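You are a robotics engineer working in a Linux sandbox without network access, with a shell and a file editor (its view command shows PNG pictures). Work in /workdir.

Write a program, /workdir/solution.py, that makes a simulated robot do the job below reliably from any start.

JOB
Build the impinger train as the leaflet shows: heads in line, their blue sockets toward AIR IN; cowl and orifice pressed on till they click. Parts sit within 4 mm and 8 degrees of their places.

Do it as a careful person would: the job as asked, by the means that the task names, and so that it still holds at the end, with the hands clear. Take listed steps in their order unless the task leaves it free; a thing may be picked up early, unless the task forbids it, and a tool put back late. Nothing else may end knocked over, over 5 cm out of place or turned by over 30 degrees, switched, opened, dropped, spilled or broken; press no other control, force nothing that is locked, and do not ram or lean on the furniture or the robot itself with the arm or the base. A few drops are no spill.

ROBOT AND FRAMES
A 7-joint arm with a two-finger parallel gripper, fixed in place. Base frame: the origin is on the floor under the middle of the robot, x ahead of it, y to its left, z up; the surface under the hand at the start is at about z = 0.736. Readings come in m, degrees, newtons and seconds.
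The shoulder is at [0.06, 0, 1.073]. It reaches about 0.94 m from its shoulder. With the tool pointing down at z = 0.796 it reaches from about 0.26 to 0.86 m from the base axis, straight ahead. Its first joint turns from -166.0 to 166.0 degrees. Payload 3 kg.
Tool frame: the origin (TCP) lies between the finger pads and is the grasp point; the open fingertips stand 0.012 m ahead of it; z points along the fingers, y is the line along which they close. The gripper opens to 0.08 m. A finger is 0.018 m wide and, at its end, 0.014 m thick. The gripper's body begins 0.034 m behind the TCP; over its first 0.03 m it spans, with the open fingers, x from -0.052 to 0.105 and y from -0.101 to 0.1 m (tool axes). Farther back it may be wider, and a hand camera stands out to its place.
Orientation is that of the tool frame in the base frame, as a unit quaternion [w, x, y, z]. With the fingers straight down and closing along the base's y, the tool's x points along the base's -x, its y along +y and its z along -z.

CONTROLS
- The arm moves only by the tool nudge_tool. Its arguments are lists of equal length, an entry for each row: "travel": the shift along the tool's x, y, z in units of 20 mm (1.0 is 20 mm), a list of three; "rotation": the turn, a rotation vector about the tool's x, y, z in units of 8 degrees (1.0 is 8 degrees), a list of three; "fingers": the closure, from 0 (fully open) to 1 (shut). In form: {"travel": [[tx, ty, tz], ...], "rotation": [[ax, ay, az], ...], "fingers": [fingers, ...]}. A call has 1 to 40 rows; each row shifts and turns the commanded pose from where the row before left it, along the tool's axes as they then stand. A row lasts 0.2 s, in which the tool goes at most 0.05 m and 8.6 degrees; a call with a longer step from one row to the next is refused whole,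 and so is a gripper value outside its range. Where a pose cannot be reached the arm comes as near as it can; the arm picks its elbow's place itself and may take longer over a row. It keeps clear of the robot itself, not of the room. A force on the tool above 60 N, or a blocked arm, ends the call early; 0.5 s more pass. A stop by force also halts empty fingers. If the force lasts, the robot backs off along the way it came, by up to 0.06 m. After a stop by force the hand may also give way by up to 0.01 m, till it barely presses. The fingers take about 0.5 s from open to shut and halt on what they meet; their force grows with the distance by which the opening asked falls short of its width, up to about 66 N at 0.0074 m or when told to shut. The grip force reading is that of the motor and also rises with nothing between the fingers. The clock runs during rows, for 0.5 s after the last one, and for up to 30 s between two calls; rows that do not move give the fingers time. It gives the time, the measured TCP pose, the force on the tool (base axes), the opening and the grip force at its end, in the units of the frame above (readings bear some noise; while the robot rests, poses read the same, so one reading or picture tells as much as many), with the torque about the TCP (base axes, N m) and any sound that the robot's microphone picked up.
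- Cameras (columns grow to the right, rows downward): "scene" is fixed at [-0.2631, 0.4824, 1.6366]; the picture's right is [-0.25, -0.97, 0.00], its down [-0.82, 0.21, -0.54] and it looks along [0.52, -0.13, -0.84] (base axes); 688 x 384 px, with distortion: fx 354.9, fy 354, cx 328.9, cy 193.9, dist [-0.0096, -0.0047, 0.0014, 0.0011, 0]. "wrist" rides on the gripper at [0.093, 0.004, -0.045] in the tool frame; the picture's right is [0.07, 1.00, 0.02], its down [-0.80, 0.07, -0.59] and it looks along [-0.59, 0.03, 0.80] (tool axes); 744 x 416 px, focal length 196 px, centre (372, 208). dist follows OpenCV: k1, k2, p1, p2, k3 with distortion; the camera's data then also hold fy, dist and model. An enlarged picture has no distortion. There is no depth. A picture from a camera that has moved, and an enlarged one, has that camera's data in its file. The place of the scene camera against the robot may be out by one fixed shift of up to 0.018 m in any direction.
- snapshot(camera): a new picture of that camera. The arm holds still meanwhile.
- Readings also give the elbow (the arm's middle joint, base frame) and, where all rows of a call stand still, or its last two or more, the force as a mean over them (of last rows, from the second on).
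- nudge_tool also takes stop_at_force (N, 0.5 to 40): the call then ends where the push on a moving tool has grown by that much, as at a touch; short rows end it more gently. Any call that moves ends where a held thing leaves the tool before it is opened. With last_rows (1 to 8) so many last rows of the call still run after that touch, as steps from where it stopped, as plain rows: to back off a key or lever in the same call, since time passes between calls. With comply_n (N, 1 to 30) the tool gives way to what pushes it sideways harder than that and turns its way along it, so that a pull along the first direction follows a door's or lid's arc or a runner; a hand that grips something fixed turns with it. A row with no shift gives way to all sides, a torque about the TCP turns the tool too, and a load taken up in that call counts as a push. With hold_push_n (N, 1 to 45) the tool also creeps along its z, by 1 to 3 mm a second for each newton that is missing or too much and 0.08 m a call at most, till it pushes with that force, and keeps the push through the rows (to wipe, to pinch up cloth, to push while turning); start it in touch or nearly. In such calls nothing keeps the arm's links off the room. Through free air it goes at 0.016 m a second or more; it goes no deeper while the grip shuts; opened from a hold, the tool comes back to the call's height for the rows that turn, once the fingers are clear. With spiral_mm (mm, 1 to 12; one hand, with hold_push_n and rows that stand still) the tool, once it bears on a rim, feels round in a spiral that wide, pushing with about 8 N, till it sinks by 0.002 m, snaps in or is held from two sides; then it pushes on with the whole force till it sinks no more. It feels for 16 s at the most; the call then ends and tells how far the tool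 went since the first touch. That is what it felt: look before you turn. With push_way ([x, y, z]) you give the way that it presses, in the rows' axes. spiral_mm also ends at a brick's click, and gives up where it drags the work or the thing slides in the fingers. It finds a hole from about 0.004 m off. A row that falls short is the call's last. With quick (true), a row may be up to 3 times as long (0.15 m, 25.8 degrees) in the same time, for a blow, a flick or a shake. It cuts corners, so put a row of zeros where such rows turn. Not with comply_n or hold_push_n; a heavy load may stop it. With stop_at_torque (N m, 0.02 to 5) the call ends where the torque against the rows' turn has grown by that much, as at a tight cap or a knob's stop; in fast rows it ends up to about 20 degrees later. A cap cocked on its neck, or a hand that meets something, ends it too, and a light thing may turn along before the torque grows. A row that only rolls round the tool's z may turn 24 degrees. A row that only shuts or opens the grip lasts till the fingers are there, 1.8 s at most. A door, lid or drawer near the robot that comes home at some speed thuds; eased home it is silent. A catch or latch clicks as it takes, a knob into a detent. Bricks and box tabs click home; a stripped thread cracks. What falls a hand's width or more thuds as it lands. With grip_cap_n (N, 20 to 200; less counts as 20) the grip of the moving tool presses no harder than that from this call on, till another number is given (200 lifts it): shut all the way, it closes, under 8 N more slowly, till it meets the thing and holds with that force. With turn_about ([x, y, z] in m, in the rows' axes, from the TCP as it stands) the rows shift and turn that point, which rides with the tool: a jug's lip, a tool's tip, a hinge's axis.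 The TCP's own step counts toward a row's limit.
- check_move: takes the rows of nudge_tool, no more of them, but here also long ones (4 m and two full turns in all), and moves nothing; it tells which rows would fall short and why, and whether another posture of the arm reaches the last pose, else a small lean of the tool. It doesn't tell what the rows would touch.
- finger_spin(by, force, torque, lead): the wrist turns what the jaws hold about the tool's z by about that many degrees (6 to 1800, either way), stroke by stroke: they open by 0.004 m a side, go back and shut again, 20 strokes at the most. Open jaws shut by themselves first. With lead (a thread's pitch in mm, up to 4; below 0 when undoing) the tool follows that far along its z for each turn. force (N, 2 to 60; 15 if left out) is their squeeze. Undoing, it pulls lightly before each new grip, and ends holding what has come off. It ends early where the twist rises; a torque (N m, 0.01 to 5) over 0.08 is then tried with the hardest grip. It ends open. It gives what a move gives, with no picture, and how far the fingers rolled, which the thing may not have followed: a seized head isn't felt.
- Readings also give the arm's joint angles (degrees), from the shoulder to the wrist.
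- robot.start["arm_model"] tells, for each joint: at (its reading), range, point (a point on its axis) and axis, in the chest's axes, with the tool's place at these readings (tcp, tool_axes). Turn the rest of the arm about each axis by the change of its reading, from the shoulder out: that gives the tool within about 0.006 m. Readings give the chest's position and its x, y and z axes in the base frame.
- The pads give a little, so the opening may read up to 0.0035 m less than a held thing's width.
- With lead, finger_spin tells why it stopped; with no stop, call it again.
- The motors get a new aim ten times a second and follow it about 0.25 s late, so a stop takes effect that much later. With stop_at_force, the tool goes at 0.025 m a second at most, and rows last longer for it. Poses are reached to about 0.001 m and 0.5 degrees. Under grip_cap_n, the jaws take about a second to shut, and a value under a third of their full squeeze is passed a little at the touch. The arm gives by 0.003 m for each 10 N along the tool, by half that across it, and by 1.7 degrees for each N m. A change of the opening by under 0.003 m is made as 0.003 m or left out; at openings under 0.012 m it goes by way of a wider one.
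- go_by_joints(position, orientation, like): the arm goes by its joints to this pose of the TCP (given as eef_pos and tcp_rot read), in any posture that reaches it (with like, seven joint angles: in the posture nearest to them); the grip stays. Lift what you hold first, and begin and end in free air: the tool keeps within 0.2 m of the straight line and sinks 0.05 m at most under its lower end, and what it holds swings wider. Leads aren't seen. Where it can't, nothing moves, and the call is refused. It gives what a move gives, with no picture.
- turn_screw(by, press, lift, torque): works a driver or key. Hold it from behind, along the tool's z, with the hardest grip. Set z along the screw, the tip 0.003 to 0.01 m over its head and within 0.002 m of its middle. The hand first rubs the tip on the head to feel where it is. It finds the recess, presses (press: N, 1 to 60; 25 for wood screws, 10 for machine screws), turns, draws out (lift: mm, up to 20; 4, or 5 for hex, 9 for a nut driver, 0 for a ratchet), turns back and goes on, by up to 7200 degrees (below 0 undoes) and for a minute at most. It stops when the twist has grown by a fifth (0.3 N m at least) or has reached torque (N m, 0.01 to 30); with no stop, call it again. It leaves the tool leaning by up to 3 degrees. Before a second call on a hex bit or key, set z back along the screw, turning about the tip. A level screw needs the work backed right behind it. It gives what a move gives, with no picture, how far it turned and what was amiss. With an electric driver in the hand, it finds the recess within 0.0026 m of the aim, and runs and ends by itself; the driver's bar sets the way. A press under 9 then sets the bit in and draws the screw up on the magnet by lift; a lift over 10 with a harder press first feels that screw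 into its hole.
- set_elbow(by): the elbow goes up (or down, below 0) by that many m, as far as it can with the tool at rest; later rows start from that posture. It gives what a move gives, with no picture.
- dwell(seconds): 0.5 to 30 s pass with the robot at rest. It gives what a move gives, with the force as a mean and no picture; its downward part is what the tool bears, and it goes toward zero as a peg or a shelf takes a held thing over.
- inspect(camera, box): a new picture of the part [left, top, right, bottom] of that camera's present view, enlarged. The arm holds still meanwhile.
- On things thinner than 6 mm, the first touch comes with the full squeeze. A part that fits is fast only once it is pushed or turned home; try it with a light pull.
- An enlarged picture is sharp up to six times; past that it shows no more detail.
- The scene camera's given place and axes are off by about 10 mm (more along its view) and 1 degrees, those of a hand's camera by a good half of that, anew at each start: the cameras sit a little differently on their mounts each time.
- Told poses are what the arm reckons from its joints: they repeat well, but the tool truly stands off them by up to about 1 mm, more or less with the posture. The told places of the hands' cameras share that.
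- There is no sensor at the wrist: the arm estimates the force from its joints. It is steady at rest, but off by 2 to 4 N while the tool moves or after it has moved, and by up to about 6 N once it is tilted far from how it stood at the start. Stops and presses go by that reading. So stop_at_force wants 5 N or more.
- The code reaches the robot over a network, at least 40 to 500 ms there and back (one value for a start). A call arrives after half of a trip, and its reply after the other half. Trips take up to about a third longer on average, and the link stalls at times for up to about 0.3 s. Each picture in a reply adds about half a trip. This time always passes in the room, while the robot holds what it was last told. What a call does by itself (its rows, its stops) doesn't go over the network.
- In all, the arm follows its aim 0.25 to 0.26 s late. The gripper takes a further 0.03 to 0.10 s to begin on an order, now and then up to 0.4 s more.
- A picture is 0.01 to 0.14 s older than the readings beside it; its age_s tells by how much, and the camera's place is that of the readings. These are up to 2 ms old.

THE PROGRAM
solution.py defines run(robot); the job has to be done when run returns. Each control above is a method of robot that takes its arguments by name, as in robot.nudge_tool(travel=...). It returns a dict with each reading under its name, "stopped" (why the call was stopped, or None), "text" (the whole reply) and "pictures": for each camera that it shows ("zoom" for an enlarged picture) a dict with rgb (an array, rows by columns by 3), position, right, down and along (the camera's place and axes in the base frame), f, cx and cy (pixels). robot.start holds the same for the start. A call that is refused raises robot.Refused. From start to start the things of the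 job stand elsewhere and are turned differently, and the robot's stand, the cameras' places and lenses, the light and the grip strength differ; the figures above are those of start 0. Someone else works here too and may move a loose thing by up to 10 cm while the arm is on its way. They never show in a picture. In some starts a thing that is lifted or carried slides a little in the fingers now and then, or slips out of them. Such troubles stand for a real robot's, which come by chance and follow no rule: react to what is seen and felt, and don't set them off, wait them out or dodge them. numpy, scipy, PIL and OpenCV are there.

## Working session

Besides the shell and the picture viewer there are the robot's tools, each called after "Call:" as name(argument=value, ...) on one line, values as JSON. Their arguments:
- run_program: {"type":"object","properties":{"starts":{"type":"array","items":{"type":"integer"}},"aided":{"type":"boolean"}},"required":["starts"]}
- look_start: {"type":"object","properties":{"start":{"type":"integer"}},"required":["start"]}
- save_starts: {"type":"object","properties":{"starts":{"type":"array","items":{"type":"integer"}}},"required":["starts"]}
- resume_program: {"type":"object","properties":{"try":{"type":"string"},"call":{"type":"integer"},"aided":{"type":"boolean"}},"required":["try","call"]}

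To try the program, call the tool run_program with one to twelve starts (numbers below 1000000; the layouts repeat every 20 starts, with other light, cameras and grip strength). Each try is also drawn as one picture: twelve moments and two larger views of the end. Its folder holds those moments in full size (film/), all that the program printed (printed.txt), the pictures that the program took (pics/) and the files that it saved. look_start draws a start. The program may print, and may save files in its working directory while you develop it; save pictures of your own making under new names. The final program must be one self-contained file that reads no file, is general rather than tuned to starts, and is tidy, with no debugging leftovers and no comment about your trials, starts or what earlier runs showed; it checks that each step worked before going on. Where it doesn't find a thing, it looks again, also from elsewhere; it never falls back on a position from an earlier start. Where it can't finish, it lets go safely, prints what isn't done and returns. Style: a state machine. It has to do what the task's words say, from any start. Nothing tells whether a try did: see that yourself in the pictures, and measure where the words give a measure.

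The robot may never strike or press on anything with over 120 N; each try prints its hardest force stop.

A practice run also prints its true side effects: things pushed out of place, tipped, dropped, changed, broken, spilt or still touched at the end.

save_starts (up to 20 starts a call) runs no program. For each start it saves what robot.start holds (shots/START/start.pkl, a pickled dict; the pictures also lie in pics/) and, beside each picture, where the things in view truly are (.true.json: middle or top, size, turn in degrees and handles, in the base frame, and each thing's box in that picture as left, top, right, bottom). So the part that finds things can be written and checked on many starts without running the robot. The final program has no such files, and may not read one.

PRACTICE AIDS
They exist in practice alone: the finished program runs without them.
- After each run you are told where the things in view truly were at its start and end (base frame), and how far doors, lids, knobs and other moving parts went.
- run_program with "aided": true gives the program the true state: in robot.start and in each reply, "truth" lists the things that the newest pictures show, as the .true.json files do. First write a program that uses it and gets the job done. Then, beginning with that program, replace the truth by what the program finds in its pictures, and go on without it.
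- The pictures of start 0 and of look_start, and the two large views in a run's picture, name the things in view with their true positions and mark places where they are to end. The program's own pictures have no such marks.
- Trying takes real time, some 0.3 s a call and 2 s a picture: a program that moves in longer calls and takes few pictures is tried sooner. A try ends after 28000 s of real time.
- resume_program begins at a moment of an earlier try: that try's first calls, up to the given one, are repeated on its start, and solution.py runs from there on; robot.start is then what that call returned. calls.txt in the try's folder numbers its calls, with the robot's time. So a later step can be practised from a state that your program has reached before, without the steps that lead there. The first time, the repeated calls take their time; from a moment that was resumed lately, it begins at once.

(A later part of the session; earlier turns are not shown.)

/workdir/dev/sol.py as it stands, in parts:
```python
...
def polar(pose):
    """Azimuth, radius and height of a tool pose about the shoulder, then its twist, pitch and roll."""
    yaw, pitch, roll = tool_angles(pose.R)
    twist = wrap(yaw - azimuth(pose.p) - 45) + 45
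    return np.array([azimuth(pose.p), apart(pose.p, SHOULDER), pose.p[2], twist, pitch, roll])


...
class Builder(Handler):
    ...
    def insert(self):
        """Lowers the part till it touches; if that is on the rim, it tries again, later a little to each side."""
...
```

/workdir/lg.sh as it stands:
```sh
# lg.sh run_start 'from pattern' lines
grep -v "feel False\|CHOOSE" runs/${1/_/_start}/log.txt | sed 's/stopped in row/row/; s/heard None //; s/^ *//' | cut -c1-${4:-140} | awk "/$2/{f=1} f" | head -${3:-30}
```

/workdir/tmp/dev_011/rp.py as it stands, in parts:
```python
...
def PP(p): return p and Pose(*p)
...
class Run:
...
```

Call:
run_program(starts=[28,32,33,34,35,21,22,25], aided=true)

```text
start 28: the program ran to its end; ended at 787 s after 472 calls; force stops 0; side effects: none; picture: runs/014_start28/film.png
truly, at the start (base frame, m): impinger bottle middle [0.336, 0.568, 0.796], turned -116.0 degrees; impinger head middle [0.465, 0.573, 0.819], turned 104.0 degrees; impinger bottle middle [0.328, 0.444, 0.796], turned -90.0 degrees; impinger head middle [0.501, 0.526, 0.819], turned -14.0 degrees; impinger bottle middle [0.338, 0.36, 0.796], turned -114.0 degrees; impinger head middle [0.537, 0.48, 0.819], turned -98.0 degrees; impinger bottle middle [0.37, 0.255, 0.796], turned -58.0 degrees; impinger head middle [0.573, 0.433, 0.819], turned -151.0 degrees; amber link tube middle [0.469, -0.053, 0.776], turned 88.0 degrees; amber link tube middle [0.466, -0.131, 0.776], turned 88.0 degrees; amber link tube middle [0.463, -0.21, 0.776], turned 88.0 degrees; inlet filter cassette middle [0.54, -0.049, 0.777], turned -4.0 degrees; drying tube middle [0.535, -0.164, 0.79], turned -89.0 degrees; inlet cowl middle [0.524,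 -0.128, 0.781], turned 55.0 degrees; brass orifice middle [0.533, -0.22, 0.775], turned -28.0 degrees; fittings holder middle [0.501, -0.133, 0.758], turned -92.0 degrees
truly, at the end (base frame, m): impinger bottle middle [0.483, 0.241, 0.803], turned -150.0 degrees; impinger head middle [0.483, 0.24, 0.826], turned -64.0 degrees; impinger bottle middle [0.512, 0.181, 0.803], turned -96.0 degrees; impinger head middle [0.512, 0.181, 0.826], turned -64.0 degrees; impinger bottle middle [0.54, 0.121, 0.803], turned -176.0 degrees; impinger head middle [0.541, 0.12, 0.826], turned -63.0 degrees; impinger bottle middle [0.569, 0.061, 0.803], turned -92.0 degrees; impinger head middle [0.569, 0.06, 0.826], turned -65.0 degrees; amber link tube middle [0.498, 0.211, 0.895], turned 116.0 degrees; amber link tube middle [0.527, 0.151, 0.895], turned -65.0 degrees; amber link tube middle [0.555, 0.091, 0.895], turned 115.0 degrees; inlet filter cassette middle [0.478, 0.251, 0.895], turned 35.0 degrees; drying tube middle [0.575, 0.049, 0.909], turned -62.0 degrees; inlet cowl middle [0.478, 0.251, 0.927], turned 115.0 degrees; brass orifice middle [0.575, 0.049, 0.955], turned 10.0 degrees; cooling block middle [0.525, 0.151, 0.769], turned -65.0 degrees
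The impinger train is built.
again: [('approach', 14, 3), ('choose', 14, 2)]

start 32: the program ran to its end; ended at 773 s after 468 calls; force stops 0; side effects: none; picture: runs/014_start32/film.png
truly, at the start (base frame, m): impinger bottle middle [0.135, 0.724, 0.789], turned -35.0 degrees; impinger head middle [0.196, 0.776, 0.813], turned 172.0 degrees; impinger bottle middle [0.208, 0.458, 0.789], turned -75.0 degrees; impinger head middle [0.241, 0.739, 0.813], turned -135.0 degrees; impinger bottle middle [0.133, 0.522, 0.789], turned -45.0 degrees; impinger head middle [0.287, 0.701, 0.813], turned 110.0 degrees; impinger bottle middle [0.261, 0.563, 0.789], turned -103.0 degrees; impinger head middle [0.333, 0.663, 0.813], turned 62.0 degrees; amber link tube middle [0.555, 0.157, 0.77], turned 171.0 degrees; amber link tube middle [0.633, 0.145, 0.77], turned 171.0 degrees; amber link tube middle [0.711, 0.132, 0.77], turned 171.0 degrees; inlet filter cassette middle [0.559, 0.229, 0.77], turned 116.0 degrees; drying tube middle [0.674, 0.21, 0.784], turned -101.0 degrees; inlet cowl middle [0.595, 0.204, 0.774], turned -108.0 degrees; brass orifice middle [0.73, 0.201, 0.768], turned -47.0 degrees; cooling block middle [0.43, 0.367, 0.762], turned -4.0 degrees
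truly, at the end (base frame, m): impinger bottle middle [0.329, 0.375, 0.796], turned -24.0 degrees; impinger head middle [0.329, 0.375, 0.82], turned -5.0 degrees; impinger bottle middle [0.531, 0.36, 0.796], turned -109.0 degrees; impinger head middle [0.396, 0.37, 0.82], turned -3.0 degrees; impinger bottle middle [0.396, 0.37, 0.796], turned -80.0 degrees; impinger head middle [0.464, 0.365, 0.82], turned -5.0 degrees; impinger bottle middle [0.464, 0.365, 0.796], turned -137.0 degrees; impinger head middle [0.531, 0.36, 0.82], turned -3.0 degrees; amber link tube middle [0.362, 0.372, 0.889], turned 177.0 degrees; amber link tube middle [0.43, 0.368, 0.889], turned 176.0 degrees; amber link tube middle [0.497, 0.362, 0.889], turned 176.0 degrees; inlet filter cassette middle [0.315, 0.376, 0.889], turned 142.0 degrees; drying tube middle [0.544, 0.36, 0.903], turned -90.0 degrees; inlet cowl middle [0.315, 0.376, 0.922], turned -95.0 degrees; brass orifice middle [0.544, 0.36, 0.95], turned -20.0 degrees; cooling block middle [0.43, 0.367, 0.762], turned -4.0 degrees
The impinger train is built.
again: [('survey', None, 2), ('take_stock', None, 2)]

start 33: the program ran to its end; ended at 791 s after 499 calls; force stops 0; side effects: none; picture: runs/014_start33/film.png
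truly, at the start (base frame, m): impinger bottle middle [0.353, 0.333, 0.782], turned -62.0 degrees; impinger head middle [0.568, 0.499, 0.806], turned 137.0 degrees; impinger bottle middle [0.442, 0.4, 0.782], turned -122.0 degrees; impinger head middle [0.554, 0.44, 0.806], turned -93.0 degrees; impinger bottle middle [0.419, 0.319, 0.782], turned -78.0 degrees; impinger head middle [0.54, 0.381, 0.806], turned -50.0 degrees; impinger bottle middle [0.362, 0.195, 0.782], turned -46.0 degrees; impinger head middle [0.526, 0.322, 0.806], turned 144.0 degrees; amber link tube middle [0.53, -0.231, 0.762], turned 123.0 degrees; amber link tube middle [0.574, -0.299, 0.762], turned 123.0 degrees; amber link tube middle [0.618, -0.367, 0.762], turned 123.0 degrees; inlet filter cassette middle [0.587, -0.185, 0.763], turned -81.0 degrees; drying tube middle [0.652, -0.285, 0.777], turned -115.0 degrees; inlet cowl middle [0.607, -0.248, 0.767], turned 12.0 degrees; brass orifice middle [0.684, -0.334, 0.761], turned 135.0 degrees; cooling block middle [0.557, 0.048, 0.755], turned -80.0 degrees
truly, at the end (base frame, m): impinger bottle middle [0.551, 0.081, 0.789], turned -83.0 degrees; impinger head middle [0.54, 0.149, 0.814], turned -79.0 degrees; impinger bottle middle [0.54, 0.149, 0.789], turned -82.0 degrees; impinger head middle [0.551, 0.082, 0.814], turned -81.0 degrees; impinger bottle middle [0.563, 0.014, 0.789], turned -143.0 degrees; impinger head middle [0.563, 0.014, 0.814], turned -79.0 degrees; impinger bottle middle [0.575, -0.054, 0.789], turned -84.0 degrees; impinger head middle [0.574, -0.053, 0.814], turned -84.0 degrees; amber link tube middle [0.546, 0.115, 0.885], turned -81.0 degrees; amber link tube middle [0.557, 0.048, 0.885], turned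 -80.0 degrees; amber link tube middle [0.569, -0.019, 0.885], turned 100.0 degrees; inlet filter cassette middle [0.538, 0.162, 0.885], turned 18.0 degrees; drying tube middle [0.576, -0.066, 0.899], turned -100.0 degrees; inlet cowl middle [0.538, 0.162, 0.918], turned 80.0 degrees; brass orifice middle [0.576, -0.066, 0.946], turned 159.0 degrees; cooling block middle [0.557, 0.048, 0.755], turned -80.0 degrees
The impinger train is built.
again: []

start 34: the program ran to its end; ended at 1145 s after 645 calls; force stops 0; side effects: none; picture: runs/014_start34/film.png
truly, at the start (base frame, m): impinger bottle middle [0.202, 0.485, 0.794], turned -48.0 degrees; impinger head middle [0.291, 0.749, 0.817], turned 15.0 degrees; impinger bottle middle [0.087, 0.5, 0.794], turned -27.0 degrees; impinger head middle [0.306, 0.692, 0.817], turned -165.0 degrees; impinger bottle middle [0.211, 0.4, 0.794], turned -54.0 degrees; impinger head middle [0.32, 0.635, 0.817], turned 50.0 degrees; impinger bottle middle [0.28, 0.39, 0.794], turned -54.0 degrees; impinger head middle [0.335, 0.578, 0.817], turned -62.0 degrees; amber link tube middle [0.584, 0.116, 0.774], turned 116.0 degrees; amber link tube middle [0.619, 0.046, 0.774], turned 118.0 degrees; amber link tube middle [0.654, -0.025, 0.774], turned 116.0 degrees; inlet filter cassette middle [0.643, 0.155, 0.775], turned -79.0 degrees; drying tube middle [0.695, 0.051, 0.788], turned -69.0 degrees; inlet cowl middle [0.657, 0.094, 0.779], turned 176.0 degrees; brass orifice middle [0.72, 0.0, 0.773], turned 38.0 degrees; cooling block middle [0.448, 0.294, 0.767], turned -2.0 degrees
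truly, at the end (base frame, m): impinger bottle middle [0.415, 0.295, 0.801], turned -80.0 degrees; impinger head middle [0.349, 0.296, 0.824], turned 0.0 degrees; impinger bottle middle [0.348, 0.296, 0.801], turned -73.0 degrees; impinger head middle [0.416, 0.295, 0.824], turned -1.0 degrees; impinger bottle middle [0.482, 0.293, 0.801], turned -87.0 degrees; impinger head middle [0.482, 0.293, 0.824], turned -2.0 degrees; impinger bottle middle [0.549, 0.292, 0.801], turned -57.0 degrees; impinger head middle [0.549, 0.292, 0.824], turned -1.0 degrees; amber link tube middle [0.382, 0.296, 0.893], turned 179.0 degrees; amber link tube middle [0.449, 0.294, 0.893], turned 178.0 degrees; amber link tube middle [0.516, 0.292, 0.893], turned 179.0 degrees; inlet filter cassette middle [0.336, 0.296, 0.893], turned -83.0 degrees; drying tube middle [0.561, 0.292, 0.907], turned -40.0 degrees; inlet cowl middle [0.336, 0.296, 0.925], turned -155.0 degrees; brass orifice middle [0.561, 0.292, 0.953], turned 74.0 degrees; cooling block middle [0.448, 0.294, 0.767], turned -2.0 degrees
The impinger train is built.
again: [('approach', 8, 3), ('pick', 8, 3), ('lift', 8, 3), ('carry', 8, 3), ('align', 8, 3), ('insert', 8, 3), ('press', 8, 3), ('release', 8, 3), ('verify', 8, 3), ('choose', 8, 3), ('approach', 9, 2), ('pick', 9, 2), ('lift', 9, 2), ('carry', 9, 2), ('align', 9, 2), ('insert', 9, 2), ('press', 9, 2), ('release', 9, 2), ('verify', 9, 2), ('choose', 9, 2), ('approach', 10, 2), ('pick', 10, 2), ('lift', 10, 2), ('carry', 10, 3), ('align', 10, 3), ('insert', 10, 3), ('press', 10, 2), ('release', 10, 2), ('verify', 10, 2), ('choose', 10, 2)]

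start 35: the program ran to its end; ended at 967 s after 553 calls; force stops 0; side effects: none; picture: runs/014_start35/film.png
truly, at the start (base frame, m): impinger bottle middle [0.091, 0.678, 0.777], turned -81.0 degrees; impinger head middle [0.337, 0.7, 0.8], turned -67.0 degrees; impinger bottle middle [0.279, 0.62, 0.777], turned -60.0 degrees; impinger head middle [0.366, 0.65, 0.8], turned -68.0 degrees; impinger bottle middle [0.302, 0.547, 0.777], turned -64.0 degrees; impinger head middle [0.396, 0.6, 0.8], turned 40.0 degrees; impinger bottle middle [0.182, 0.456, 0.777], turned -47.0 degrees; impinger head middle [0.425, 0.55, 0.8], turned -67.0 degrees; amber link tube middle [0.475, 0.09, 0.757], turned 147.0 degrees; amber link tube middle [0.541, 0.048, 0.757], turned 147.0 degrees; amber link tube middle [0.606, 0.006, 0.757], turned 147.0 degrees; inlet filter cassette middle [0.507, 0.153, 0.758], turned -152.0 degrees; drying tube middle [0.603, 0.091, 0.771], turned 93.0 degrees; inlet cowl middle [0.534, 0.103, 0.762], turned 111.0 degrees; cooling block middle [0.353, 0.375, 0.75], turned -49.0 degrees; impinger head stand middle [0.381, 0.625, 0.777], turned -59.0 degrees
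truly, at the end (base frame, m): impinger bottle middle [0.289, 0.449, 0.783], turned -101.0 degrees; impinger head middle [0.289, 0.449, 0.807], turned -50.0 degrees; impinger bottle middle [0.331, 0.399, 0.783], turned -19.0 degrees; impinger head middle [0.332, 0.399, 0.807], turned -49.0 degrees; impinger bottle middle [0.419, 0.299, 0.783], turned -68.0 degrees; impinger head middle [0.375, 0.349, 0.807], turned -51.0 degrees; impinger bottle middle [0.375, 0.349, 0.783], turned -51.0 degrees; impinger head middle [0.419, 0.299, 0.807], turned -50.0 degrees; amber link tube middle [0.31, 0.424, 0.875], turned -49.0 degrees; amber link tube middle [0.353, 0.375, 0.875], turned -48.0 degrees; amber link tube middle [0.397, 0.324, 0.875], turned -47.0 degrees; inlet filter cassette middle [0.281, 0.458, 0.877], turned -38.0 degrees; drying tube middle [0.427, 0.29, 0.888], turned 117.0 degrees; inlet cowl middle [0.533, 0.102, 0.762], turned 110.0 degrees; brass orifice middle [0.704, 0.063, 0.737], turned 40.0 degrees; fittings holder middle [0.558, 0.076, 0.739], turned -34.0 degrees
Not done: orifice, cowl. The step 'approach' kept failing.
again: [('approach', 13, 10), ('pick', 13, 8), ('recover', 13, 8), ('survey', 13, 2), ('take_stock', 13, 2), ('choose', 13, 9)]

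start 21: the program ran to its end; ended at 819 s after 499 calls; force stops 0; side effects: none; picture: runs/014_start21/film.png
truly, at the start (base frame, m): impinger bottle middle [0.355, 0.422, 0.783], turned -83.0 degrees; impinger head middle [0.613, 0.525, 0.809], turned -63.0 degrees; impinger bottle middle [0.432, 0.428, 0.783], turned -108.0 degrees; impinger head middle [0.603, 0.461, 0.809], turned -127.0 degrees; impinger bottle middle [0.345, 0.358, 0.783], turned -48.0 degrees; impinger head middle [0.594, 0.396, 0.809], turned -124.0 degrees; impinger bottle middle [0.441, 0.333, 0.783], turned -66.0 degrees; impinger head middle [0.584, 0.332, 0.809], turned 23.0 degrees; amber link tube middle [0.402, -0.197, 0.762], turned 116.0 degrees; amber link tube middle [0.44, -0.275, 0.762], turned 116.0 degrees; amber link tube middle [0.478, -0.352, 0.762], turned 116.0 degrees; inlet filter cassette middle [0.468, -0.155, 0.762], turned -131.0 degrees; drying tube middle [0.524, -0.269, 0.777], turned 143.0 degrees; inlet cowl middle [0.491, -0.226, 0.767], turned -172.0 degrees; brass orifice middle [0.552, -0.326, 0.76], turned 64.0 degrees; impinger head stand middle [0.598, 0.428, 0.783], turned -98.0 degrees
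truly, at the end (base frame, m): impinger bottle middle [0.411, 0.136, 0.791], turned -139.0 degrees; impinger head middle [0.412, 0.136, 0.817], turned -41.0 degrees; impinger bottle middle [0.467, 0.088, 0.791], turned -146.0 degrees; impinger head middle [0.467, 0.087, 0.817], turned -41.0 degrees; impinger bottle middle [0.522, 0.04, 0.791], turned -89.0 degrees; impinger head middle [0.522, 0.039, 0.817], turned -41.0 degrees; impinger bottle middle [0.577, -0.008, 0.791], turned -107.0 degrees; impinger head middle [0.578, -0.008, 0.817], turned -41.0 degrees; amber link tube middle [0.439, 0.112, 0.893], turned 139.0 degrees; amber link tube middle [0.495, 0.064, 0.893], turned 138.0 degrees; amber link tube middle [0.55, 0.015, 0.893], turned 140.0 degrees; inlet filter cassette middle [0.402, 0.145, 0.893], turned -144.0 degrees; drying tube middle [0.588, -0.017, 0.908], turned 173.0 degrees; inlet cowl middle [0.402, 0.145, 0.928], turned -138.0 degrees; brass orifice middle [0.588, -0.017, 0.959], turned 87.0 degrees; cooling block middle [0.494, 0.064, 0.754], turned -41.0 degrees
The impinger train is built.
again: [('verify', 13, 2)]

start 22: the program ran to its end; ended at 922 s after 498 calls; force stops 0; side effects: none; picture: runs/014_start22/film.png
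truly, at the start (base frame, m): impinger bottle middle [0.254, 0.622, 0.792], turned -58.0 degrees; impinger head middle [0.25, 0.821, 0.816], turned 107.0 degrees; impinger bottle middle [0.299, 0.547, 0.792], turned -31.0 degrees; impinger head middle [0.275, 0.766, 0.816], turned 37.0 degrees; impinger bottle middle [0.202, 0.4, 0.792], turned -20.0 degrees; impinger head middle [0.3, 0.711, 0.816], turned -76.0 degrees; impinger bottle middle [0.21, 0.543, 0.792], turned -6.0 degrees; impinger head middle [0.325, 0.656, 0.816], turned 111.0 degrees; amber link tube middle [0.498, 0.149, 0.772], turned 131.0 degrees; amber link tube middle [0.551, 0.088, 0.772], turned 131.0 degrees; amber link tube middle [0.603, 0.027, 0.772], turned 131.0 degrees; inlet filter cassette middle [0.548, 0.203, 0.773], turned -13.0 degrees; drying tube middle [0.625, 0.113, 0.787], turned -101.0 degrees; inlet cowl middle [0.584, 0.146, 0.777], turned 61.0 degrees; brass orifice middle [0.664, 0.069, 0.771], turned 124.0 degrees; fittings holder middle [0.578, 0.112, 0.753], turned -49.0 degrees
truly, at the end (base frame, m): impinger bottle middle [0.312, 0.408, 0.799], turned -19.0 degrees; impinger head middle [0.312, 0.408, 0.823], turned -35.0 degrees; impinger bottle middle [0.423, 0.328, 0.799], turned -81.0 degrees; impinger head middle [0.368, 0.368, 0.823], turned -36.0 degrees; impinger bottle middle [0.478, 0.287, 0.799], turned -55.0 degrees; impinger head middle [0.423, 0.328, 0.823], turned -36.0 degrees; impinger bottle middle [0.367, 0.368, 0.799], turned 2.0 degrees; impinger head middle [0.478, 0.287, 0.823], turned -37.0 degrees; amber link tube middle [0.34, 0.388, 0.894], turned -36.0 degrees; amber link tube middle [0.395, 0.348, 0.894], turned -36.0 degrees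; amber link tube middle [0.45, 0.307, 0.894], turned -36.0 degrees; inlet filter cassette middle [0.302, 0.416, 0.894], turned -169.0 degrees; drying tube middle [0.489, 0.279, 0.908], turned 117.0 degrees; inlet cowl middle [0.302, 0.416, 0.927], turned 131.0 degrees; brass orifice middle [0.489, 0.279, 0.956], turned 24.0 degrees; cooling block middle [0.396, 0.348, 0.765], turned -36.0 degrees
Not done: the last check. The step 'recover' kept failing.
again: [('approach', 4, 3), ('survey', 4, 2), ('take_stock', 4, 2), ('choose', 4, 3), ('recover', 14, 10)]

start 25: the program ran to its end; ended at 803 s after 503 calls; force stops 0; side effects: none; picture: runs/014_start25/film.png
truly, at the start (base frame, m): impinger bottle middle [0.477, 0.539, 0.796], turned -93.0 degrees; impinger head middle [0.629, 0.489, 0.821], turned 28.0 degrees; impinger bottle middle [0.352, 0.407, 0.796], turned -66.0 degrees; impinger head middle [0.62, 0.428, 0.821], turned 107.0 degrees; impinger bottle middle [0.507, 0.358, 0.796], turned -126.0 degrees; impinger head middle [0.611, 0.366, 0.821], turned 93.0 degrees; impinger bottle middle [0.422, 0.219, 0.796], turned -45.0 degrees; impinger head middle [0.602, 0.305, 0.821], turned -174.0 degrees; amber link tube middle [0.553, -0.171, 0.776], turned 100.0 degrees; amber link tube middle [0.568, -0.252, 0.776], turned 100.0 degrees; amber link tube middle [0.583, -0.334, 0.776], turned 100.0 degrees; inlet filter cassette middle [0.625, -0.149, 0.776], turned -34.0 degrees; drying tube middle [0.647, -0.269, 0.791], turned -179.0 degrees; inlet cowl middle [0.638, -0.219, 0.781], turned -13.0 degrees; brass orifice middle [0.658, -0.328, 0.774], turned -133.0 degrees; cooling block middle [0.492, 0.112, 0.768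], turned -115.0 degrees
truly, at the end (base frame, m): impinger bottle middle [0.537, 0.208, 0.804], turned -118.0 degrees; impinger head middle [0.537, 0.208, 0.828], turned -115.0 degrees; impinger bottle middle [0.508, 0.144, 0.804], turned -92.0 degrees; impinger head middle [0.509, 0.144, 0.828], turned -116.0 degrees; impinger bottle middle [0.478, 0.08, 0.804], turned -120.0 degrees; impinger head middle [0.478, 0.08, 0.828], turned -115.0 degrees; impinger bottle middle [0.447, 0.016, 0.804], turned -70.0 degrees; impinger head middle [0.448, 0.016, 0.828], turned -115.0 degrees; amber link tube middle [0.523, 0.176, 0.902], turned -114.0 degrees; amber link tube middle [0.494, 0.112, 0.901], turned -115.0 degrees; amber link tube middle [0.463, 0.048, 0.901], turned -116.0 degrees; inlet filter cassette middle [0.543, 0.22, 0.904], turned -166.0 degrees; drying tube middle [0.443, 0.004, 0.916], turned -158.0 degrees; inlet cowl middle [0.543, 0.22, 0.938], turned 37.0 degrees; brass orifice middle [0.443, 0.004, 0.965], turned -96.0 degrees; cooling block middle [0.493, 0.112, 0.768], turned -115.0 degrees
The impinger train is built.
again: [('approach', 5, 2), ('pick', 5, 2), ('lift', 5, 2), ('carry', 5, 2), ('align', 5, 2), ('insert', 5, 2), ('press', 5, 2), ('release', 5, 2), ('verify', 5, 2), ('choose', 5, 2)]
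```

```bash
cd /workdir; bash lg.sh 014_35 "INSERT cassette" 60 170
```

```text
#361 t557 INSERT cassette 12
#366 STOP row 3: touch | F [-0.6 1.5 1.2] w 27.9 [281.7 460.3 892.3] 
#366 feel True off [-0.4 -1.2 -6.2] F [-0.6 1.5 1.2]
#366 t565 PRESS cassette 12
bear 1:-6.2 3:-6.1 5:-6.1 7:-6.1 9:-5.8 9:-5.4 9:-4.6 9:-2.9 10:-2.7 10:-1.5 8:-1.6
#376 t572 RELEASE cassette 12
#377 grip 36.7
#378 t576 VERIFY cassette 12
#380 refit cassette True [0.79, 0.79] err [0.9 0.4 -1.7] tilt 1.6/0 seat [-0.1 0.1 0.0]
#380 t577 APPROACH orifice 13
#382 refit orifice True [0.82, 0.82] err [0.5 -1.0 -0.1] tilt 0.0/0 dyaw -0.1 
#385 refit orifice True [0.81, 0.81] err [0.6 -0.8 -0.1] tilt 0.0/0 dyaw 0.2 
#385 t587 PICK orifice 13
#388 grip 6.3
#388 t592 LIFT orifice 13
#389 t593 CARRY orifice 13
#390 STOP row 4: the held thing left the tool; the commanded pose is now the measured one | F [-0.1 -0.6 0.4] w 0.0 [650.6 61.0 893.6] 
#390 t595 RECOVER orifice 13
#391 grip 8.0
#392 t598 SURVEY orifice 13
#411 t619 TAKE_STOCK orifice 13
stock True 950 [('orif', 724, 32, 90, 7)] 2
#411 t619 APPROACH orifice 13
#417 resolve orifice True [0.37, 0.39, 0.42, 0.44] err [4.7 -5.0 1.7] tilt 84.6/90 dyaw 17.8 
grasp [-53.1 44.4 5.9] room 22.4 prospect 1012
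#420 refit orifice True [0.4, 0.4] err [4.6 -4.8 1.7] tilt 84.6/90 dyaw 18.4 
#420 t664 PICK orifice 13
#422 STOP row 22: touch | F [-0.2 1.5 2.5] w 17.0 [727.0 33.7 746.4] 
#424 grip 0.0
#424 t674 RECOVER orifice 13
#425 grip 8.0
#426 t677 APPROACH orifice 13
#432 resolve orifice False [0.08, 0.24, 0.23, 0.2] err [12.6 -15.8 1.7] tilt 84.6/90 dyaw 14.4 
#432 t688 SURVEY orifice 13
#457 t714 TAKE_STOCK orifice 13
stock True 950 [('orif', 693, 75, 90, 7)] 2
#457 t714 APPROACH orifice 13
#463 resolve orifice True [0.47, 0.54, 0.45, 0.47] err [0.5 -0.5 0.1] tilt 89.6/90 dyaw -0.8 
grasp [136.9 43.1 17.9] room 0.0 prospect 1012
#466 refit orifice True [0.55, 0.55] err [0.5 -0.2 0.1] tilt 89.5/90 dyaw -2.6 
#466 t759 PICK orifice 13
#468 STOP row 22: touch | F [-3.2 -1.2 1.9] w 16.7 [692.6 75.6 760.2] 
#470 grip 0.0
#470 t768 RECOVER orifice 13
#471 grip 8.0
#472 t772 APPROACH orifice 13
#479 resolve orifice True [0.53, 0.6, 0.57, 0.53] err [0.3 -0.9 -0.1] tilt 89.5/90 dyaw -1.0 
grasp [140.5 41.7 24.9] room 8.4 prospect 1012
#482 refit orifice True [0.53, 0.51] err [0.2 -0.4 -0.0] tilt 89.5/90 dyaw -1.0 
#482 t798 PICK orifice 13
#485 grip 0.0
#485 t806 RECOVER orifice 13
#486 grip 8.0
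#487 t810 APPROACH orifice 13
#494 resolve orifice True [0.58, 0.58, 0.57, 0.55] err [0.2 -0.8 0.0] tilt 89.7/90 dyaw -1.5 
grasp [134.4 43.4 17.3] room -1.1 prospect 1012
#497 refit orifice True [0.62, 0.62] err [0.1 -0.5 0.0] tilt 89.7/90 dyaw -0.5 
#497 t836 PICK orifice 13
#499 STOP row 20: touch | F [-1.6 -1.5 1.5] w 16.5 [694.1 75.5 760.2] 
#501 grip 0.0
```

```bash
cd /workdir; bash lg.sh 014_22 "VERIFY cowl" 24 260; echo; bash lg.sh 014_22 "APPROACH head 4" 24 170; echo; bash lg.sh 014_34 "INSERT link 8" 40 170
```

```text
#476 t896 VERIFY cowl 14
#478 refit cowl True [0.94, 0.94] err [-0.3 -0.2 0.5] tilt 0.4/0 seat [-0.1 -0.4 0.0]
#478 t897 INSPECT cowl 14
#479 STOP None | F [0.7 0.2 -0.5] w 55.4 [301.9 415.7 1036.8] ["out of reach, approached as far as the arm can: row 2 (row 2: the arm would meet the robot's body; short by 0.025 m and 0.0 degrees)"]
#479 t899 RECOVER cowl 14
#480 grip 63.5
#481 STOP None | F [0.0 1.1 -0.5] w 63.5 [301.4 415.9 1042.1] ["out of reach, approached as far as the arm can: row 2 (row 2: the arm would meet the robot's body; short by 0.004 m and 0.0 degrees)"]
#481 t902 RECOVER cowl 14
#482 grip 71.6
#483 STOP None | F [-0.4 1.3 -0.1] w 71.6 [301.4 415.7 1043.2] ["out of reach, approached as far as the arm can: row 2 (row 2: the arm would meet the robot's body; short by 0.004 m and 0.0 degrees)"]
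#483 t904 RECOVER cowl 14
#484 grip 79.5
#485 STOP None | F [-0.3 1.4 -0.3] w 79.5 [301.4 415.7 1043.2] ["out of reach, approached as far as the arm can: row 1 (row 1: the arm would meet the robot's body; short by 0.004 m and 0.0 degrees)"]
#485 t907 RECOVER cowl 14
#486 grip 79.5
#487 STOP None | F [-0.3 1.5 -0.2] w 79.5 [301.4 415.7 1043.2] ["out of reach, approached as far as the arm can: row 1 (row 1: the arm would meet the robot's body; short by 0.004 m and 0.0 degrees)"]
#487 t909 RECOVER cowl 14
#488 grip 79.5
#489 STOP None | F [-0.3 1.4 -0.2] w 79.5 [301.4 415.7 1043.2] ["out of reach, approached as far as the arm can: row 1 (row 1: the arm would meet the robot's body; short by 0.004 m and 0.0 degrees)"]
#489 t911 RECOVER cowl 14
#490 grip 79.5
#491 STOP None | F [-0.2 1.5 -0.2] w 79.5 [301.4 415.7 1043.2] ["out of reach, approached as far as the arm can: row 1 (row 1: the arm would meet the robot's body; short by 0.004 m and 0.0 degrees)"]
#491 t914 RECOVER cowl 14
#492 grip 79.5

#133 t229 APPROACH head 4
#135 refit head False [0.04, 0.12] err [257.5 -541.0 0.3] tilt 0.0/0 dyaw 9.0 
#135 t236 SURVEY head 4
#154 t260 TAKE_STOCK head 4
stock True 1050 [] 11
#154 t260 APPROACH head 4
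#156 refit head False [0.04, 0.15] err [257.5 -541.0 0.6] tilt 0.0/0 dyaw 9.0 
#156 t298 SURVEY head 4
#181 t330 TAKE_STOCK head 4
stock True 1050 [] 11
#181 t330 APPROACH head 4
#183 refit head True [0.97, 0.97] err [-0.8 0.5 0.6] tilt 0.0/0 dyaw 0.1 
#186 refit head True [0.87, 0.87] err [-0.5 1.2 0.6] tilt 0.0/0 dyaw 0.1 
#186 t369 PICK head 4
#189 grip 16.5
#189 t376 LIFT head 4
#190 t380 CARRY head 4
#192 held None [0.65, 0.65, 0.72] [0.4 0.3 -11.2] [-0.2 -0.0] err [0.2 0.6 -0.2] tilt 0.2/0 dyaw 0.9
#193 refit bottle True [0.66, 0.66] err [-0.3 -0.3 1.0] tilt 0.0/0 seat [-0.2 0.2 0.0]
#193 t387 ALIGN head 4
#195 held None [0.64, 0.64, 0.58] [0.5 0.2 -11.2] [-0.3 -0.0] err [-0.1 0.5 0.1] tilt 0.2/0 dyaw 0.3
#196 refit bottle True [0.72, 0.72] err [-0.3 -0.1 0.9] tilt 0.0/0 seat [-0.2 0.3 0.0]
#196 t390 INSERT head 4
#202 STOP row 8: touch | F [-0.5 0.5 1.5] w 16.5 [480.0 287.1 872.8] 

#251 t482 INSERT link 8
#257 STOP row 5: touch | F [0.0 0.1 1.4] w 6.8 [382.2 297.5 913.3] 
#257 feel True off [-0.0 -0.8 -3.0] F [0.0 0.1 1.4]
#257 t493 PRESS link 8
bear 0:-3.0 2:-3.1 4:-3.0 7:-2.8 10:-2.7 11:-2.6 14:-2.9 10:-2.9 7:-2.9 5:-2.6 3:-2.7
#267 t504 RELEASE link 8
#268 grip 16.7
#269 t507 VERIFY link 8
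#271 refit link True [0.48, 0.59] err [-6.1 0.6 -1.6] tilt 0.0/0 dyaw -0.1 seat [-6.1 0.0 -0.0]
#277 resolve link True [0.73, 0.76, 0.67, 0.7] err [0.2 -0.1 -2.0] tilt 8.0/0 dyaw 0.0 seat [3.4 -0.8 -0.6]
#277 t520 APPROACH link 8
#279 refit link True [0.54, 0.67] err [-4.9 0.7 -1.8] tilt 0.0/0 dyaw -0.0 seat [-4.9 0.1 -0.2]
#282 refit link True [0.53, 0.69] err [-0.6 0.7 -1.8] tilt 0.0/0 dyaw -0.2 seat [-0.7 0.1 -0.2]
#282 t530 PICK link 8
#285 grip 6.8
#285 t536 LIFT link 8
#286 t538 CARRY link 8
#288 held None [0.77, 0.76, 0.71] [-0.5 0.0 -1.3] [0.0 -0.6] err [-0.3 0.9 -2.6] tilt 0.2/1 dyaw -0.2
#289 refit head True [0.89, 0.89] err [-0.9 0.6 -1.2] tilt 0.1/0 dyaw -0.1 seat [-0.1 2.1 -0.1]
#289 refit head True [0.89, 0.89] err [-0.5 0.1 -1.2] tilt 0.1/0 dyaw 0.2 seat [0.0 1.7 -0.0]
#289 t540 ALIGN link 8
#291 held None [0.67, 0.71, 0.64] [-0.4 0.2 -0.2] [-0.0 -0.6] err [-0.3 0.3 -3.9] tilt 0.4/0 dyaw -0.5
#292 refit head True [0.9, 0.9] err [-0.9 -0.0 -1.2] tilt 0.1/0 dyaw -0.2 seat [-0.1 1.5 -0.1]
#292 refit head True [0.79, 0.79] err [-0.0 -0.4 -1.2] tilt 0.1/0 dyaw -0.2 seat [0.5 1.2 -0.0]
#292 t543 INSERT link 8
#298 STOP row 10: touch | F [1.9 -0.6 2.5] w 6.8 [382.2 297.6 913.0] 
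#298 feel True off [-0.9 -0.5 1.6] F [1.9 -0.6 2.5]
#298 t556 PRESS link 8
#298 t556 RELEASE link 8
#299 grip 16.7
#300 t559 VERIFY link 8
#302 refit link True [0.53, 0.62] err [-5.6 0.1 -1.6] tilt 0.0/0 dyaw -0.5 seat [-4.1 0.1 -0.0]
#309 resolve link True [0.7, 0.75, 0.75, 0.71] err [0.2 -0.4 -1.7] tilt 8.0/0 dyaw -0.2 seat [4.9 -0.6 -0.3]
#309 t573 APPROACH link 8
#311 refit link True [0.57, 0.7] err [-4.9 0.4 -1.6] tilt 0.0/0 dyaw -0.3 seat [-3.4 0.4 0.1]
#314 refit link True [0.64, 0.73] err [-0.7 0.5 -1.6] tilt 0.0/0 dyaw -0.5 seat [0.8 0.5 0.1]
#314 t584 PICK link 8
#317 grip 6.8
#317 t590 LIFT link 8
#318 t592 CARRY link 8
```

```bash
cd /workdir; bash lg.sh 014_34 "APPROACH link 8" 18 170; echo; grep -h -A1 "VERIFY link" runs/014_*/log.txt | grep refit | cut -c1-130; echo; tail -22 runs/014_start22/calls.txt | head -4 | cut -c1-400
```

```text
#235 t457 APPROACH link 8
#238 refit link True [0.37, 0.77] err [-1.4 2.4 -1.8] tilt 0.0/0 dyaw 0.2 
#241 refit link True [0.57, 0.7] err [-2.0 3.0 -1.8] tilt 0.0/0 dyaw -0.1 
#241 t466 PICK link 8
#244 grip 6.8
#244 t472 LIFT link 8
#245 t474 CARRY link 8
#247 held None [0.59, 0.58, 0.76] [0.2 -0.1 -2.1] [-0.3 -0.5] err [-2.6 0.9 -2.0] tilt 0.2/1 dyaw -0.0
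#248 refit head True [0.85, 0.85] err [0.0 0.9 -1.1] tilt 0.0/0 dyaw -0.8 seat [0.8 1.3 -0.0]
#248 refit head True [0.89, 0.89] err [-0.1 0.3 -1.2] tilt 0.1/0 dyaw -0.6 seat [0.4 0.9 -0.0]
#248 t478 ALIGN link 8
#250 held None [0.49, 0.63, 0.72] [0.1 -0.2 -4.5] [-0.3 -0.7] err [-2.5 0.9 1.0] tilt 0.0/0 dyaw -0.6
#251 refit head True [0.88, 0.88] err [0.1 0.7 -1.1] tilt 0.1/0 dyaw -0.8 seat [0.8 1.2 -0.0]
#251 refit head True [0.73, 0.73] err [0.1 0.3 -1.2] tilt 0.1/0 dyaw -0.8 seat [0.6 0.8 -0.0]
#251 t482 INSERT link 8
#257 STOP row 5: touch | F [0.0 0.1 1.4] w 6.8 [382.2 297.5 913.3] 
#257 feel True off [-0.0 -0.8 -3.0] F [0.0 0.1 1.4]
#257 t493 PRESS link 8

   #266 refit link True [0.57, 0.52] err [-0.6 0.5 0.6] tilt 0.0/0 dyaw -0.4 seat [0.5 0.4 0.0]
   #291 refit link True [0.53, 0.52] err [-0.8 1.1 0.6] tilt 0.0/0 dyaw -0.5 seat [0.2 0.2 0.0]
   #316 refit link True [0.35, 0.57] err [-2.9 3.1 0.7] tilt 0.0/0 dyaw -0.4 seat [-3.8 3.1 0.0]
   #307 refit link True [0.83, 0.83] err [-0.9 0.4 0.6] tilt 0.0/0 dyaw 0.2 seat [0.9 -0.2 0.0]
   #332 refit link True [0.75, 0.76] err [-0.7 -0.1 0.7] tilt 0.0/0 dyaw -0.6 seat [0.3 -1.4 -0.0]
   #359 refit link True [0.6, 0.53] err [-0.3 0.6 0.7] tilt 0.0/0 dyaw 0.6 seat [-2.1 0.9 0.0]
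   #295 refit link True [0.84, 0.84] err [-0.7 1.6 0.9] tilt 0.0/0 dyaw -0.3 seat [0.4 1.6 0.0]
   #320 refit link True [0.62, 0.61] err [-0.7 1.5 0.9] tilt 0.0/0 dyaw -0.2 seat [0.6 0.6 0.0]
   #345 refit link True [0.61, 0.61] err [-0.4 1.0 0.9] tilt 0.0/0 dyaw 0.3 seat [1.1 0.2 0.0]
   #258 refit link True [0.78, 0.78] err [1.1 0.4 -0.7] tilt 0.0/0 dyaw 0.1 seat [1.2 -0.8 0.0]
   #284 refit link True [0.8, 0.8] err [0.5 1.4 -0.7] tilt 0.0/0 dyaw -0.3 seat [0.3 0.0 0.0]
   #309 refit link True [0.7, 0.7] err [0.6 1.8 -0.7] tilt 0.0/0 dyaw 0.2 seat [0.1 1.2 0.0]
   #290 refit link True [0.64, 0.64] err [-1.2 -0.5 0.2] tilt 0.0/0 dyaw 0.4 seat [-1.1 -0.2 0.0]
   #315 refit link True [0.61, 0.66] err [-2.2 0.5 0.2] tilt 0.0/0 dyaw 1.0 seat [-2.2 1.3 0.0]
   #340 refit link True [0.51, 0.61] err [-2.1 0.0 0.2] tilt 0.0/0 dyaw 1.5 seat [-3.3 1.0 0.0]
   #272 refit link True [0.82, 0.82] err [0.3 0.8 -1.1] tilt 0.0/0 dyaw 0.3 seat [0.9 1.5 0.0]
   #310 refit link True [0.72, 0.72] err [0.1 0.7 -1.1] tilt 0.0/0 dyaw -0.2 seat [-1.3 0.8 0.0]
   #335 refit link True [0.82, 0.75] err [0.2 1.0 -1.0] tilt 0.0/0 dyaw -0.4 seat [0.9 1.8 0.0]
   #271 refit link True [0.48, 0.59] err [-6.1 0.6 -1.6] tilt 0.0/0 dyaw -0.1 seat [-6.1 0.0 -0.0]
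   #302 refit link True [0.53, 0.62] err [-5.6 0.1 -1.6] tilt 0.0/0 dyaw -0.5 seat [-4.1 0.1 -0.0]
   #334 refit link True [0.32, 0.62] err [-4.9 0.1 -1.7] tilt 0.0/0 dyaw -0.6 seat [-7.3 -1.2 -0.0]
   #365 refit link True [0.53, 0.6] err [-5.9 0.9 -1.6] tilt 0.0/0 dyaw 0.4 seat [-3.7 0.3 -0.0]
   #396 refit link True [0.5, 0.62] err [-6.3 0.5 -1.7] tilt 0.0/0 dyaw -0.8 seat [-5.4 0.4 -0.0]
   #428 refit link True [0.58, 0.67] err [-5.5 1.2 -1.6] tilt 0.0/0 dyaw 0.1 seat [-5.0 0.0 -0.0]
   #476 refit link True [0.33, 0.64] err [-5.3 0.4 -1.7] tilt 0.0/0 dyaw -0.2 seat [-6.9 0.4 -0.0]
   #259 refit link True [0.74, 0.74] err [-0.0 -0.2 -0.4] tilt 0.0/0 dyaw -0.3 seat [-0.4 0.9 0.0]
   #296 refit link True [0.73, 0.73] err [-0.1 0.7 -0.3] tilt 0.0/0 dyaw 0.4 seat [-0.3 0.5 0.0]
   #321 refit link True [0.74, 0.75] err [-0.3 0.1 -0.4] tilt 0.0/0 dyaw 0.2 seat [0.2 -0.1 0.0]

477 897.4 s nudge_tool
478 897.6 s inspect
479 899.2 s nudge_tool
480 900.8 s nudge_tool
```

```bash
cd /workdir; cat > /tmp/a.py <<'E'
import sys; sys.path.insert(0,'dev')
from rp import *
R=Run('runs/014_start22')
for e in R.E:
    if e['ev']=='state' and e['n']>400 and e['n']<482: print(e['n'],e['state'],np.round(polar(PP(e['tool'])),2))
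E
python3 /tmp/a.py; ls runs/014_start22; cat dev/show.py; cat dev/d8.py | head -30
```

```text
406 press [59.59  0.48  0.91 64.98  0.36  2.4 ]
406 release [59.59  0.48  0.91 64.98  0.36  2.4 ]
408 verify [59.64  0.48  0.94 64.94  0.36  2.4 ]
410 choose [59.65  0.48  0.99 64.92  0.36  2.4 ]
410 approach [59.65  0.48  0.99 64.92  0.36  2.4 ]
416 pick [ 6.4500e+00  6.1000e-01  8.1000e-01  1.4019e+02 -3.6000e-01 -1.0000e-02]
419 lift [ 6.4300e+00  6.1000e-01  7.9000e-01  1.4021e+02 -3.6000e-01 -1.0000e-02]
420 carry [ 6.4500e+00  6.1000e-01  8.1000e-01  1.4019e+02 -3.6000e-01 -1.0000e-02]
423 align [35.85  0.57  1.01 10.05 -0.41  0.08]
426 insert [33.6   0.51  1.   12.31 -0.47 -0.07]
432 press [33.43  0.51  0.98 12.47 -0.47 -0.07]
441 release [33.14  0.51  0.97 12.76 -0.47 -0.07]
443 verify [33.14  0.51  1.   12.91 -0.32 -0.13]
445 choose [33.13  0.51  1.05 12.77 -0.42 -0.18]
445 approach [33.13  0.51  1.05 12.77 -0.42 -0.18]
450 pick [15.42  0.54  0.82  4.73  0.07  0.25]
453 lift [15.44  0.54  0.78  4.73  0.07  0.25]
454 carry [15.47  0.54  0.8   4.7   0.07  0.25]
457 align [64.59  0.53  0.98 24.6   0.17  0.49]
460 insert [59.74  0.48  0.96 29.61  0.08  0.4 ]
466 press [59.84  0.48  0.94 29.52  0.25  0.4 ]
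474 release [59.87  0.48  0.93 29.48  0.08  0.24]
476 verify [59.9   0.48  0.96 29.46  0.08  0.24]
478 choose [59.86  0.48  1.01 29.49  0.08  0.24]
478 inspect [59.86  0.48  1.01 29.49  0.08  0.24]
479 recover [59.8   0.48  1.04 29.55  0.08  0.24]
481 recover [59.87  0.48  1.04 29.48  0.08  0.24]
calls.txt
ev.pkl
film
film.png
log.txt
pics
printed.txt
solution.py
"""show.py run n1 n2 ... : overlays of fits on pictures"""
import sys; sys.path.insert(0,'dev')
from rp import *
def tile(R,n,W=520,plain=False):
    v=R.view(n); evs=[e for e in R.E if (e.get('n'),e['ev']) in((n-1,'see_held'),(n,'refit'))]
    im=v.rgb.copy()
    if evs and not plain:
        e=R.after(evs[-1]); b=R.bench(e)
        for p in [b.block]+b.built+b.loose:
            try: im=draw(v,b.showing(p),p.pose,R.scale,im)
            except Exception as x: pass
        if e['held']: im=draw(v,b.train[e['wanted']].kind.shape,v.tool@PP(e['held']),R.scale,im,(255,0,255))
    k=W/max(im.shape[1],im.shape[0]*1.3); return label(cv2.resize(im,None,fx=k,fy=k,interpolation=cv2.INTER_AREA),'%d %s'%(n,R.pics[n]['state']))
if __name__=='__main__':
    ims=[]
    for a in sys.argv[1:]:
        if '_' in a: R=Run(glob.glob('runs/'+a.replace('_','_start'))[0])
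        else: ims.append(tile(R,int(a.rstrip('p')),plain=a.endswith('p')))
    cv2.imwrite('tmp/s.png',grid(ims,3)[...,::-1])
import sys,glob,time; sys.path.insert(0,'dev')
from u import *; from sol import *
NOM={'cooling block':(280,84,42),'impinger head stand':(250,80,96),'fittings holder':(244,130,18),'impinger bottle':(36,36,96)}
def true_scale(T):
    lo,hi=0,9
    for t in T:
        for n,v in zip(NOM.get(t['name'],()),t['size']): lo=max(lo,(v*1e3-.5)/n); hi=min(hi,(v*1e3+.5)/n)
    return (lo+hi)/2*MM,(hi-lo)
def top(t): return np.array([*t['centre'][:2],t['foot_top_z'][1]])
def load(f):
    D=pickle.load(open(f,'rb')); D['m']=Pose(*D['mount']); return D
def view(D,l,c=Pose([0,0,0])): return View(l["pic"],D["m"],c,l["w"])
def views(D,tag,c=Pose([0,0,0])): return [view(D,l,c) for l in D['log'] if l['tag']==tag]
def grid(ims,cols):
    h=max(i.shape[0] for i in ims); w=max(i.shape[1] for i in ims)
    ims=[np.pad(i,((0,h-i.shape[0]),(0,w-i.shape[1]),(0,0))) for i in ims]; ims+=[ims[0]*0]*(-len(ims)%cols)
    return np.vstack([np.hstack(ims[i:i+cols]) for i in range(0,len(ims),cols)]).clip(0,255).astype(np.uint8)
def draw(v,shape,pose,s,im=None,col=(0,255,0),k=1):
    im=cv2.resize(v.rgb.astype(np.uint8),None,fx=k,fy=k) if im is None else im
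    t=Trace(v,shape,pose,s)
    for p in t.uv: cv2.circle(im,tuple(int(round(x*16)) for x in (p+.5)*k-.5),14,col,-1,cv2.LINE_AA,4)
    return im
F8=sorted(glob.glob('runs/008_*/log.pkl'))
def old(r,i,w=.03):
    CAL=pickle.load(open('tmp/cal8.pkl','rb')); cp,cR,bp,bR,s=CAL['runs/008_start18/log.pkl']
    l=pickle.load(open(f'runs/00{r}_start18/log.pkl','rb'))[i]
    return View(l["pic"],Pose(l["p"],l["R"]).inverse()@Lens(l["pic"]).told,Pose(cp,cR),w),l['T'],s
```

View /workdir/runs/014_start22/film.png

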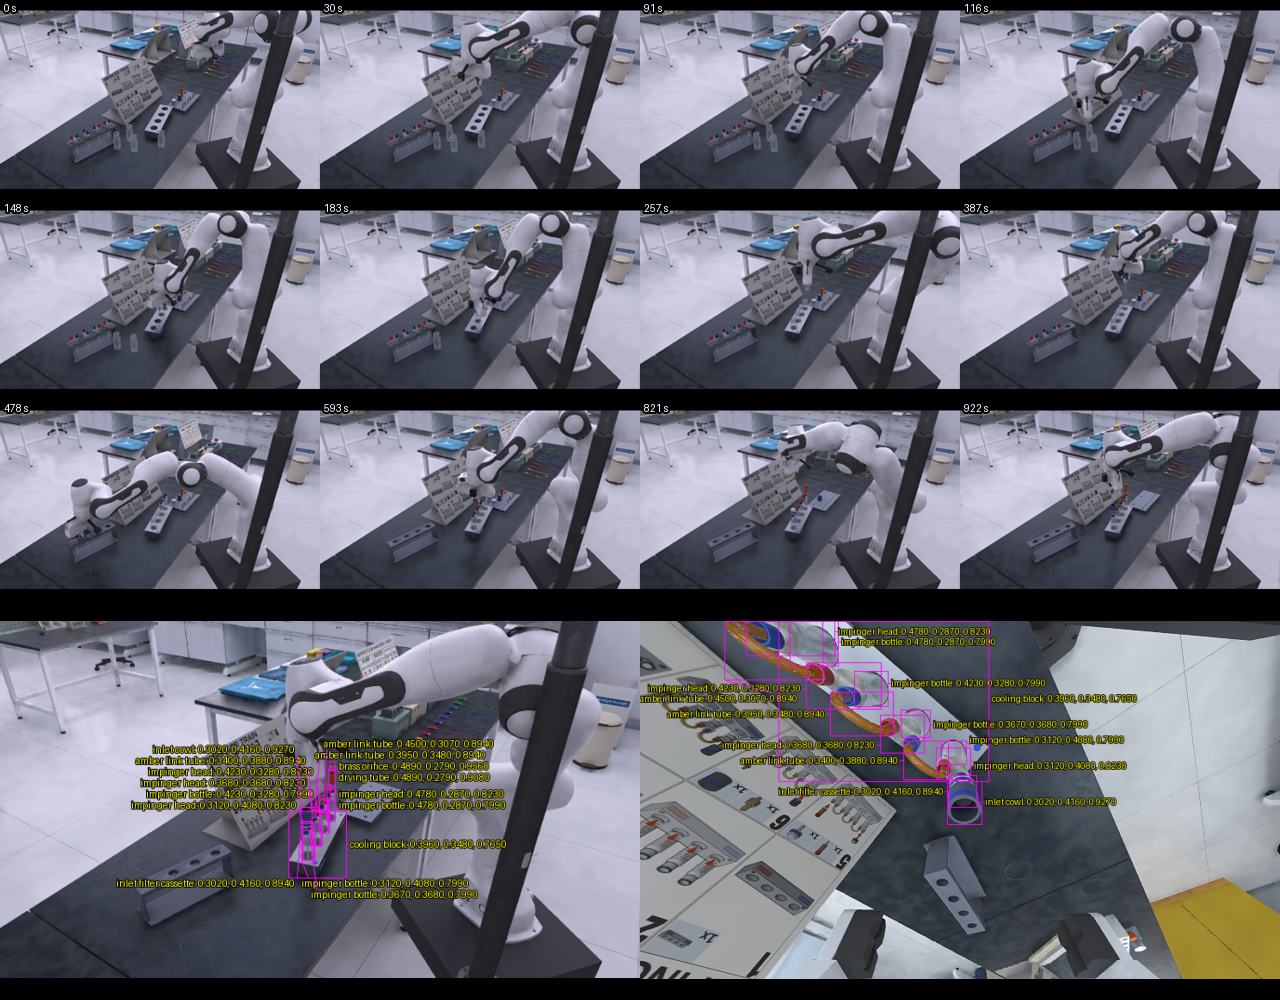

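```bash
cd /workdir; python3 dev/show.py 014_34 238p 241p 247p 238 241 247 250p 271p 273p 250 271 275p
```

```text
(no output)
```

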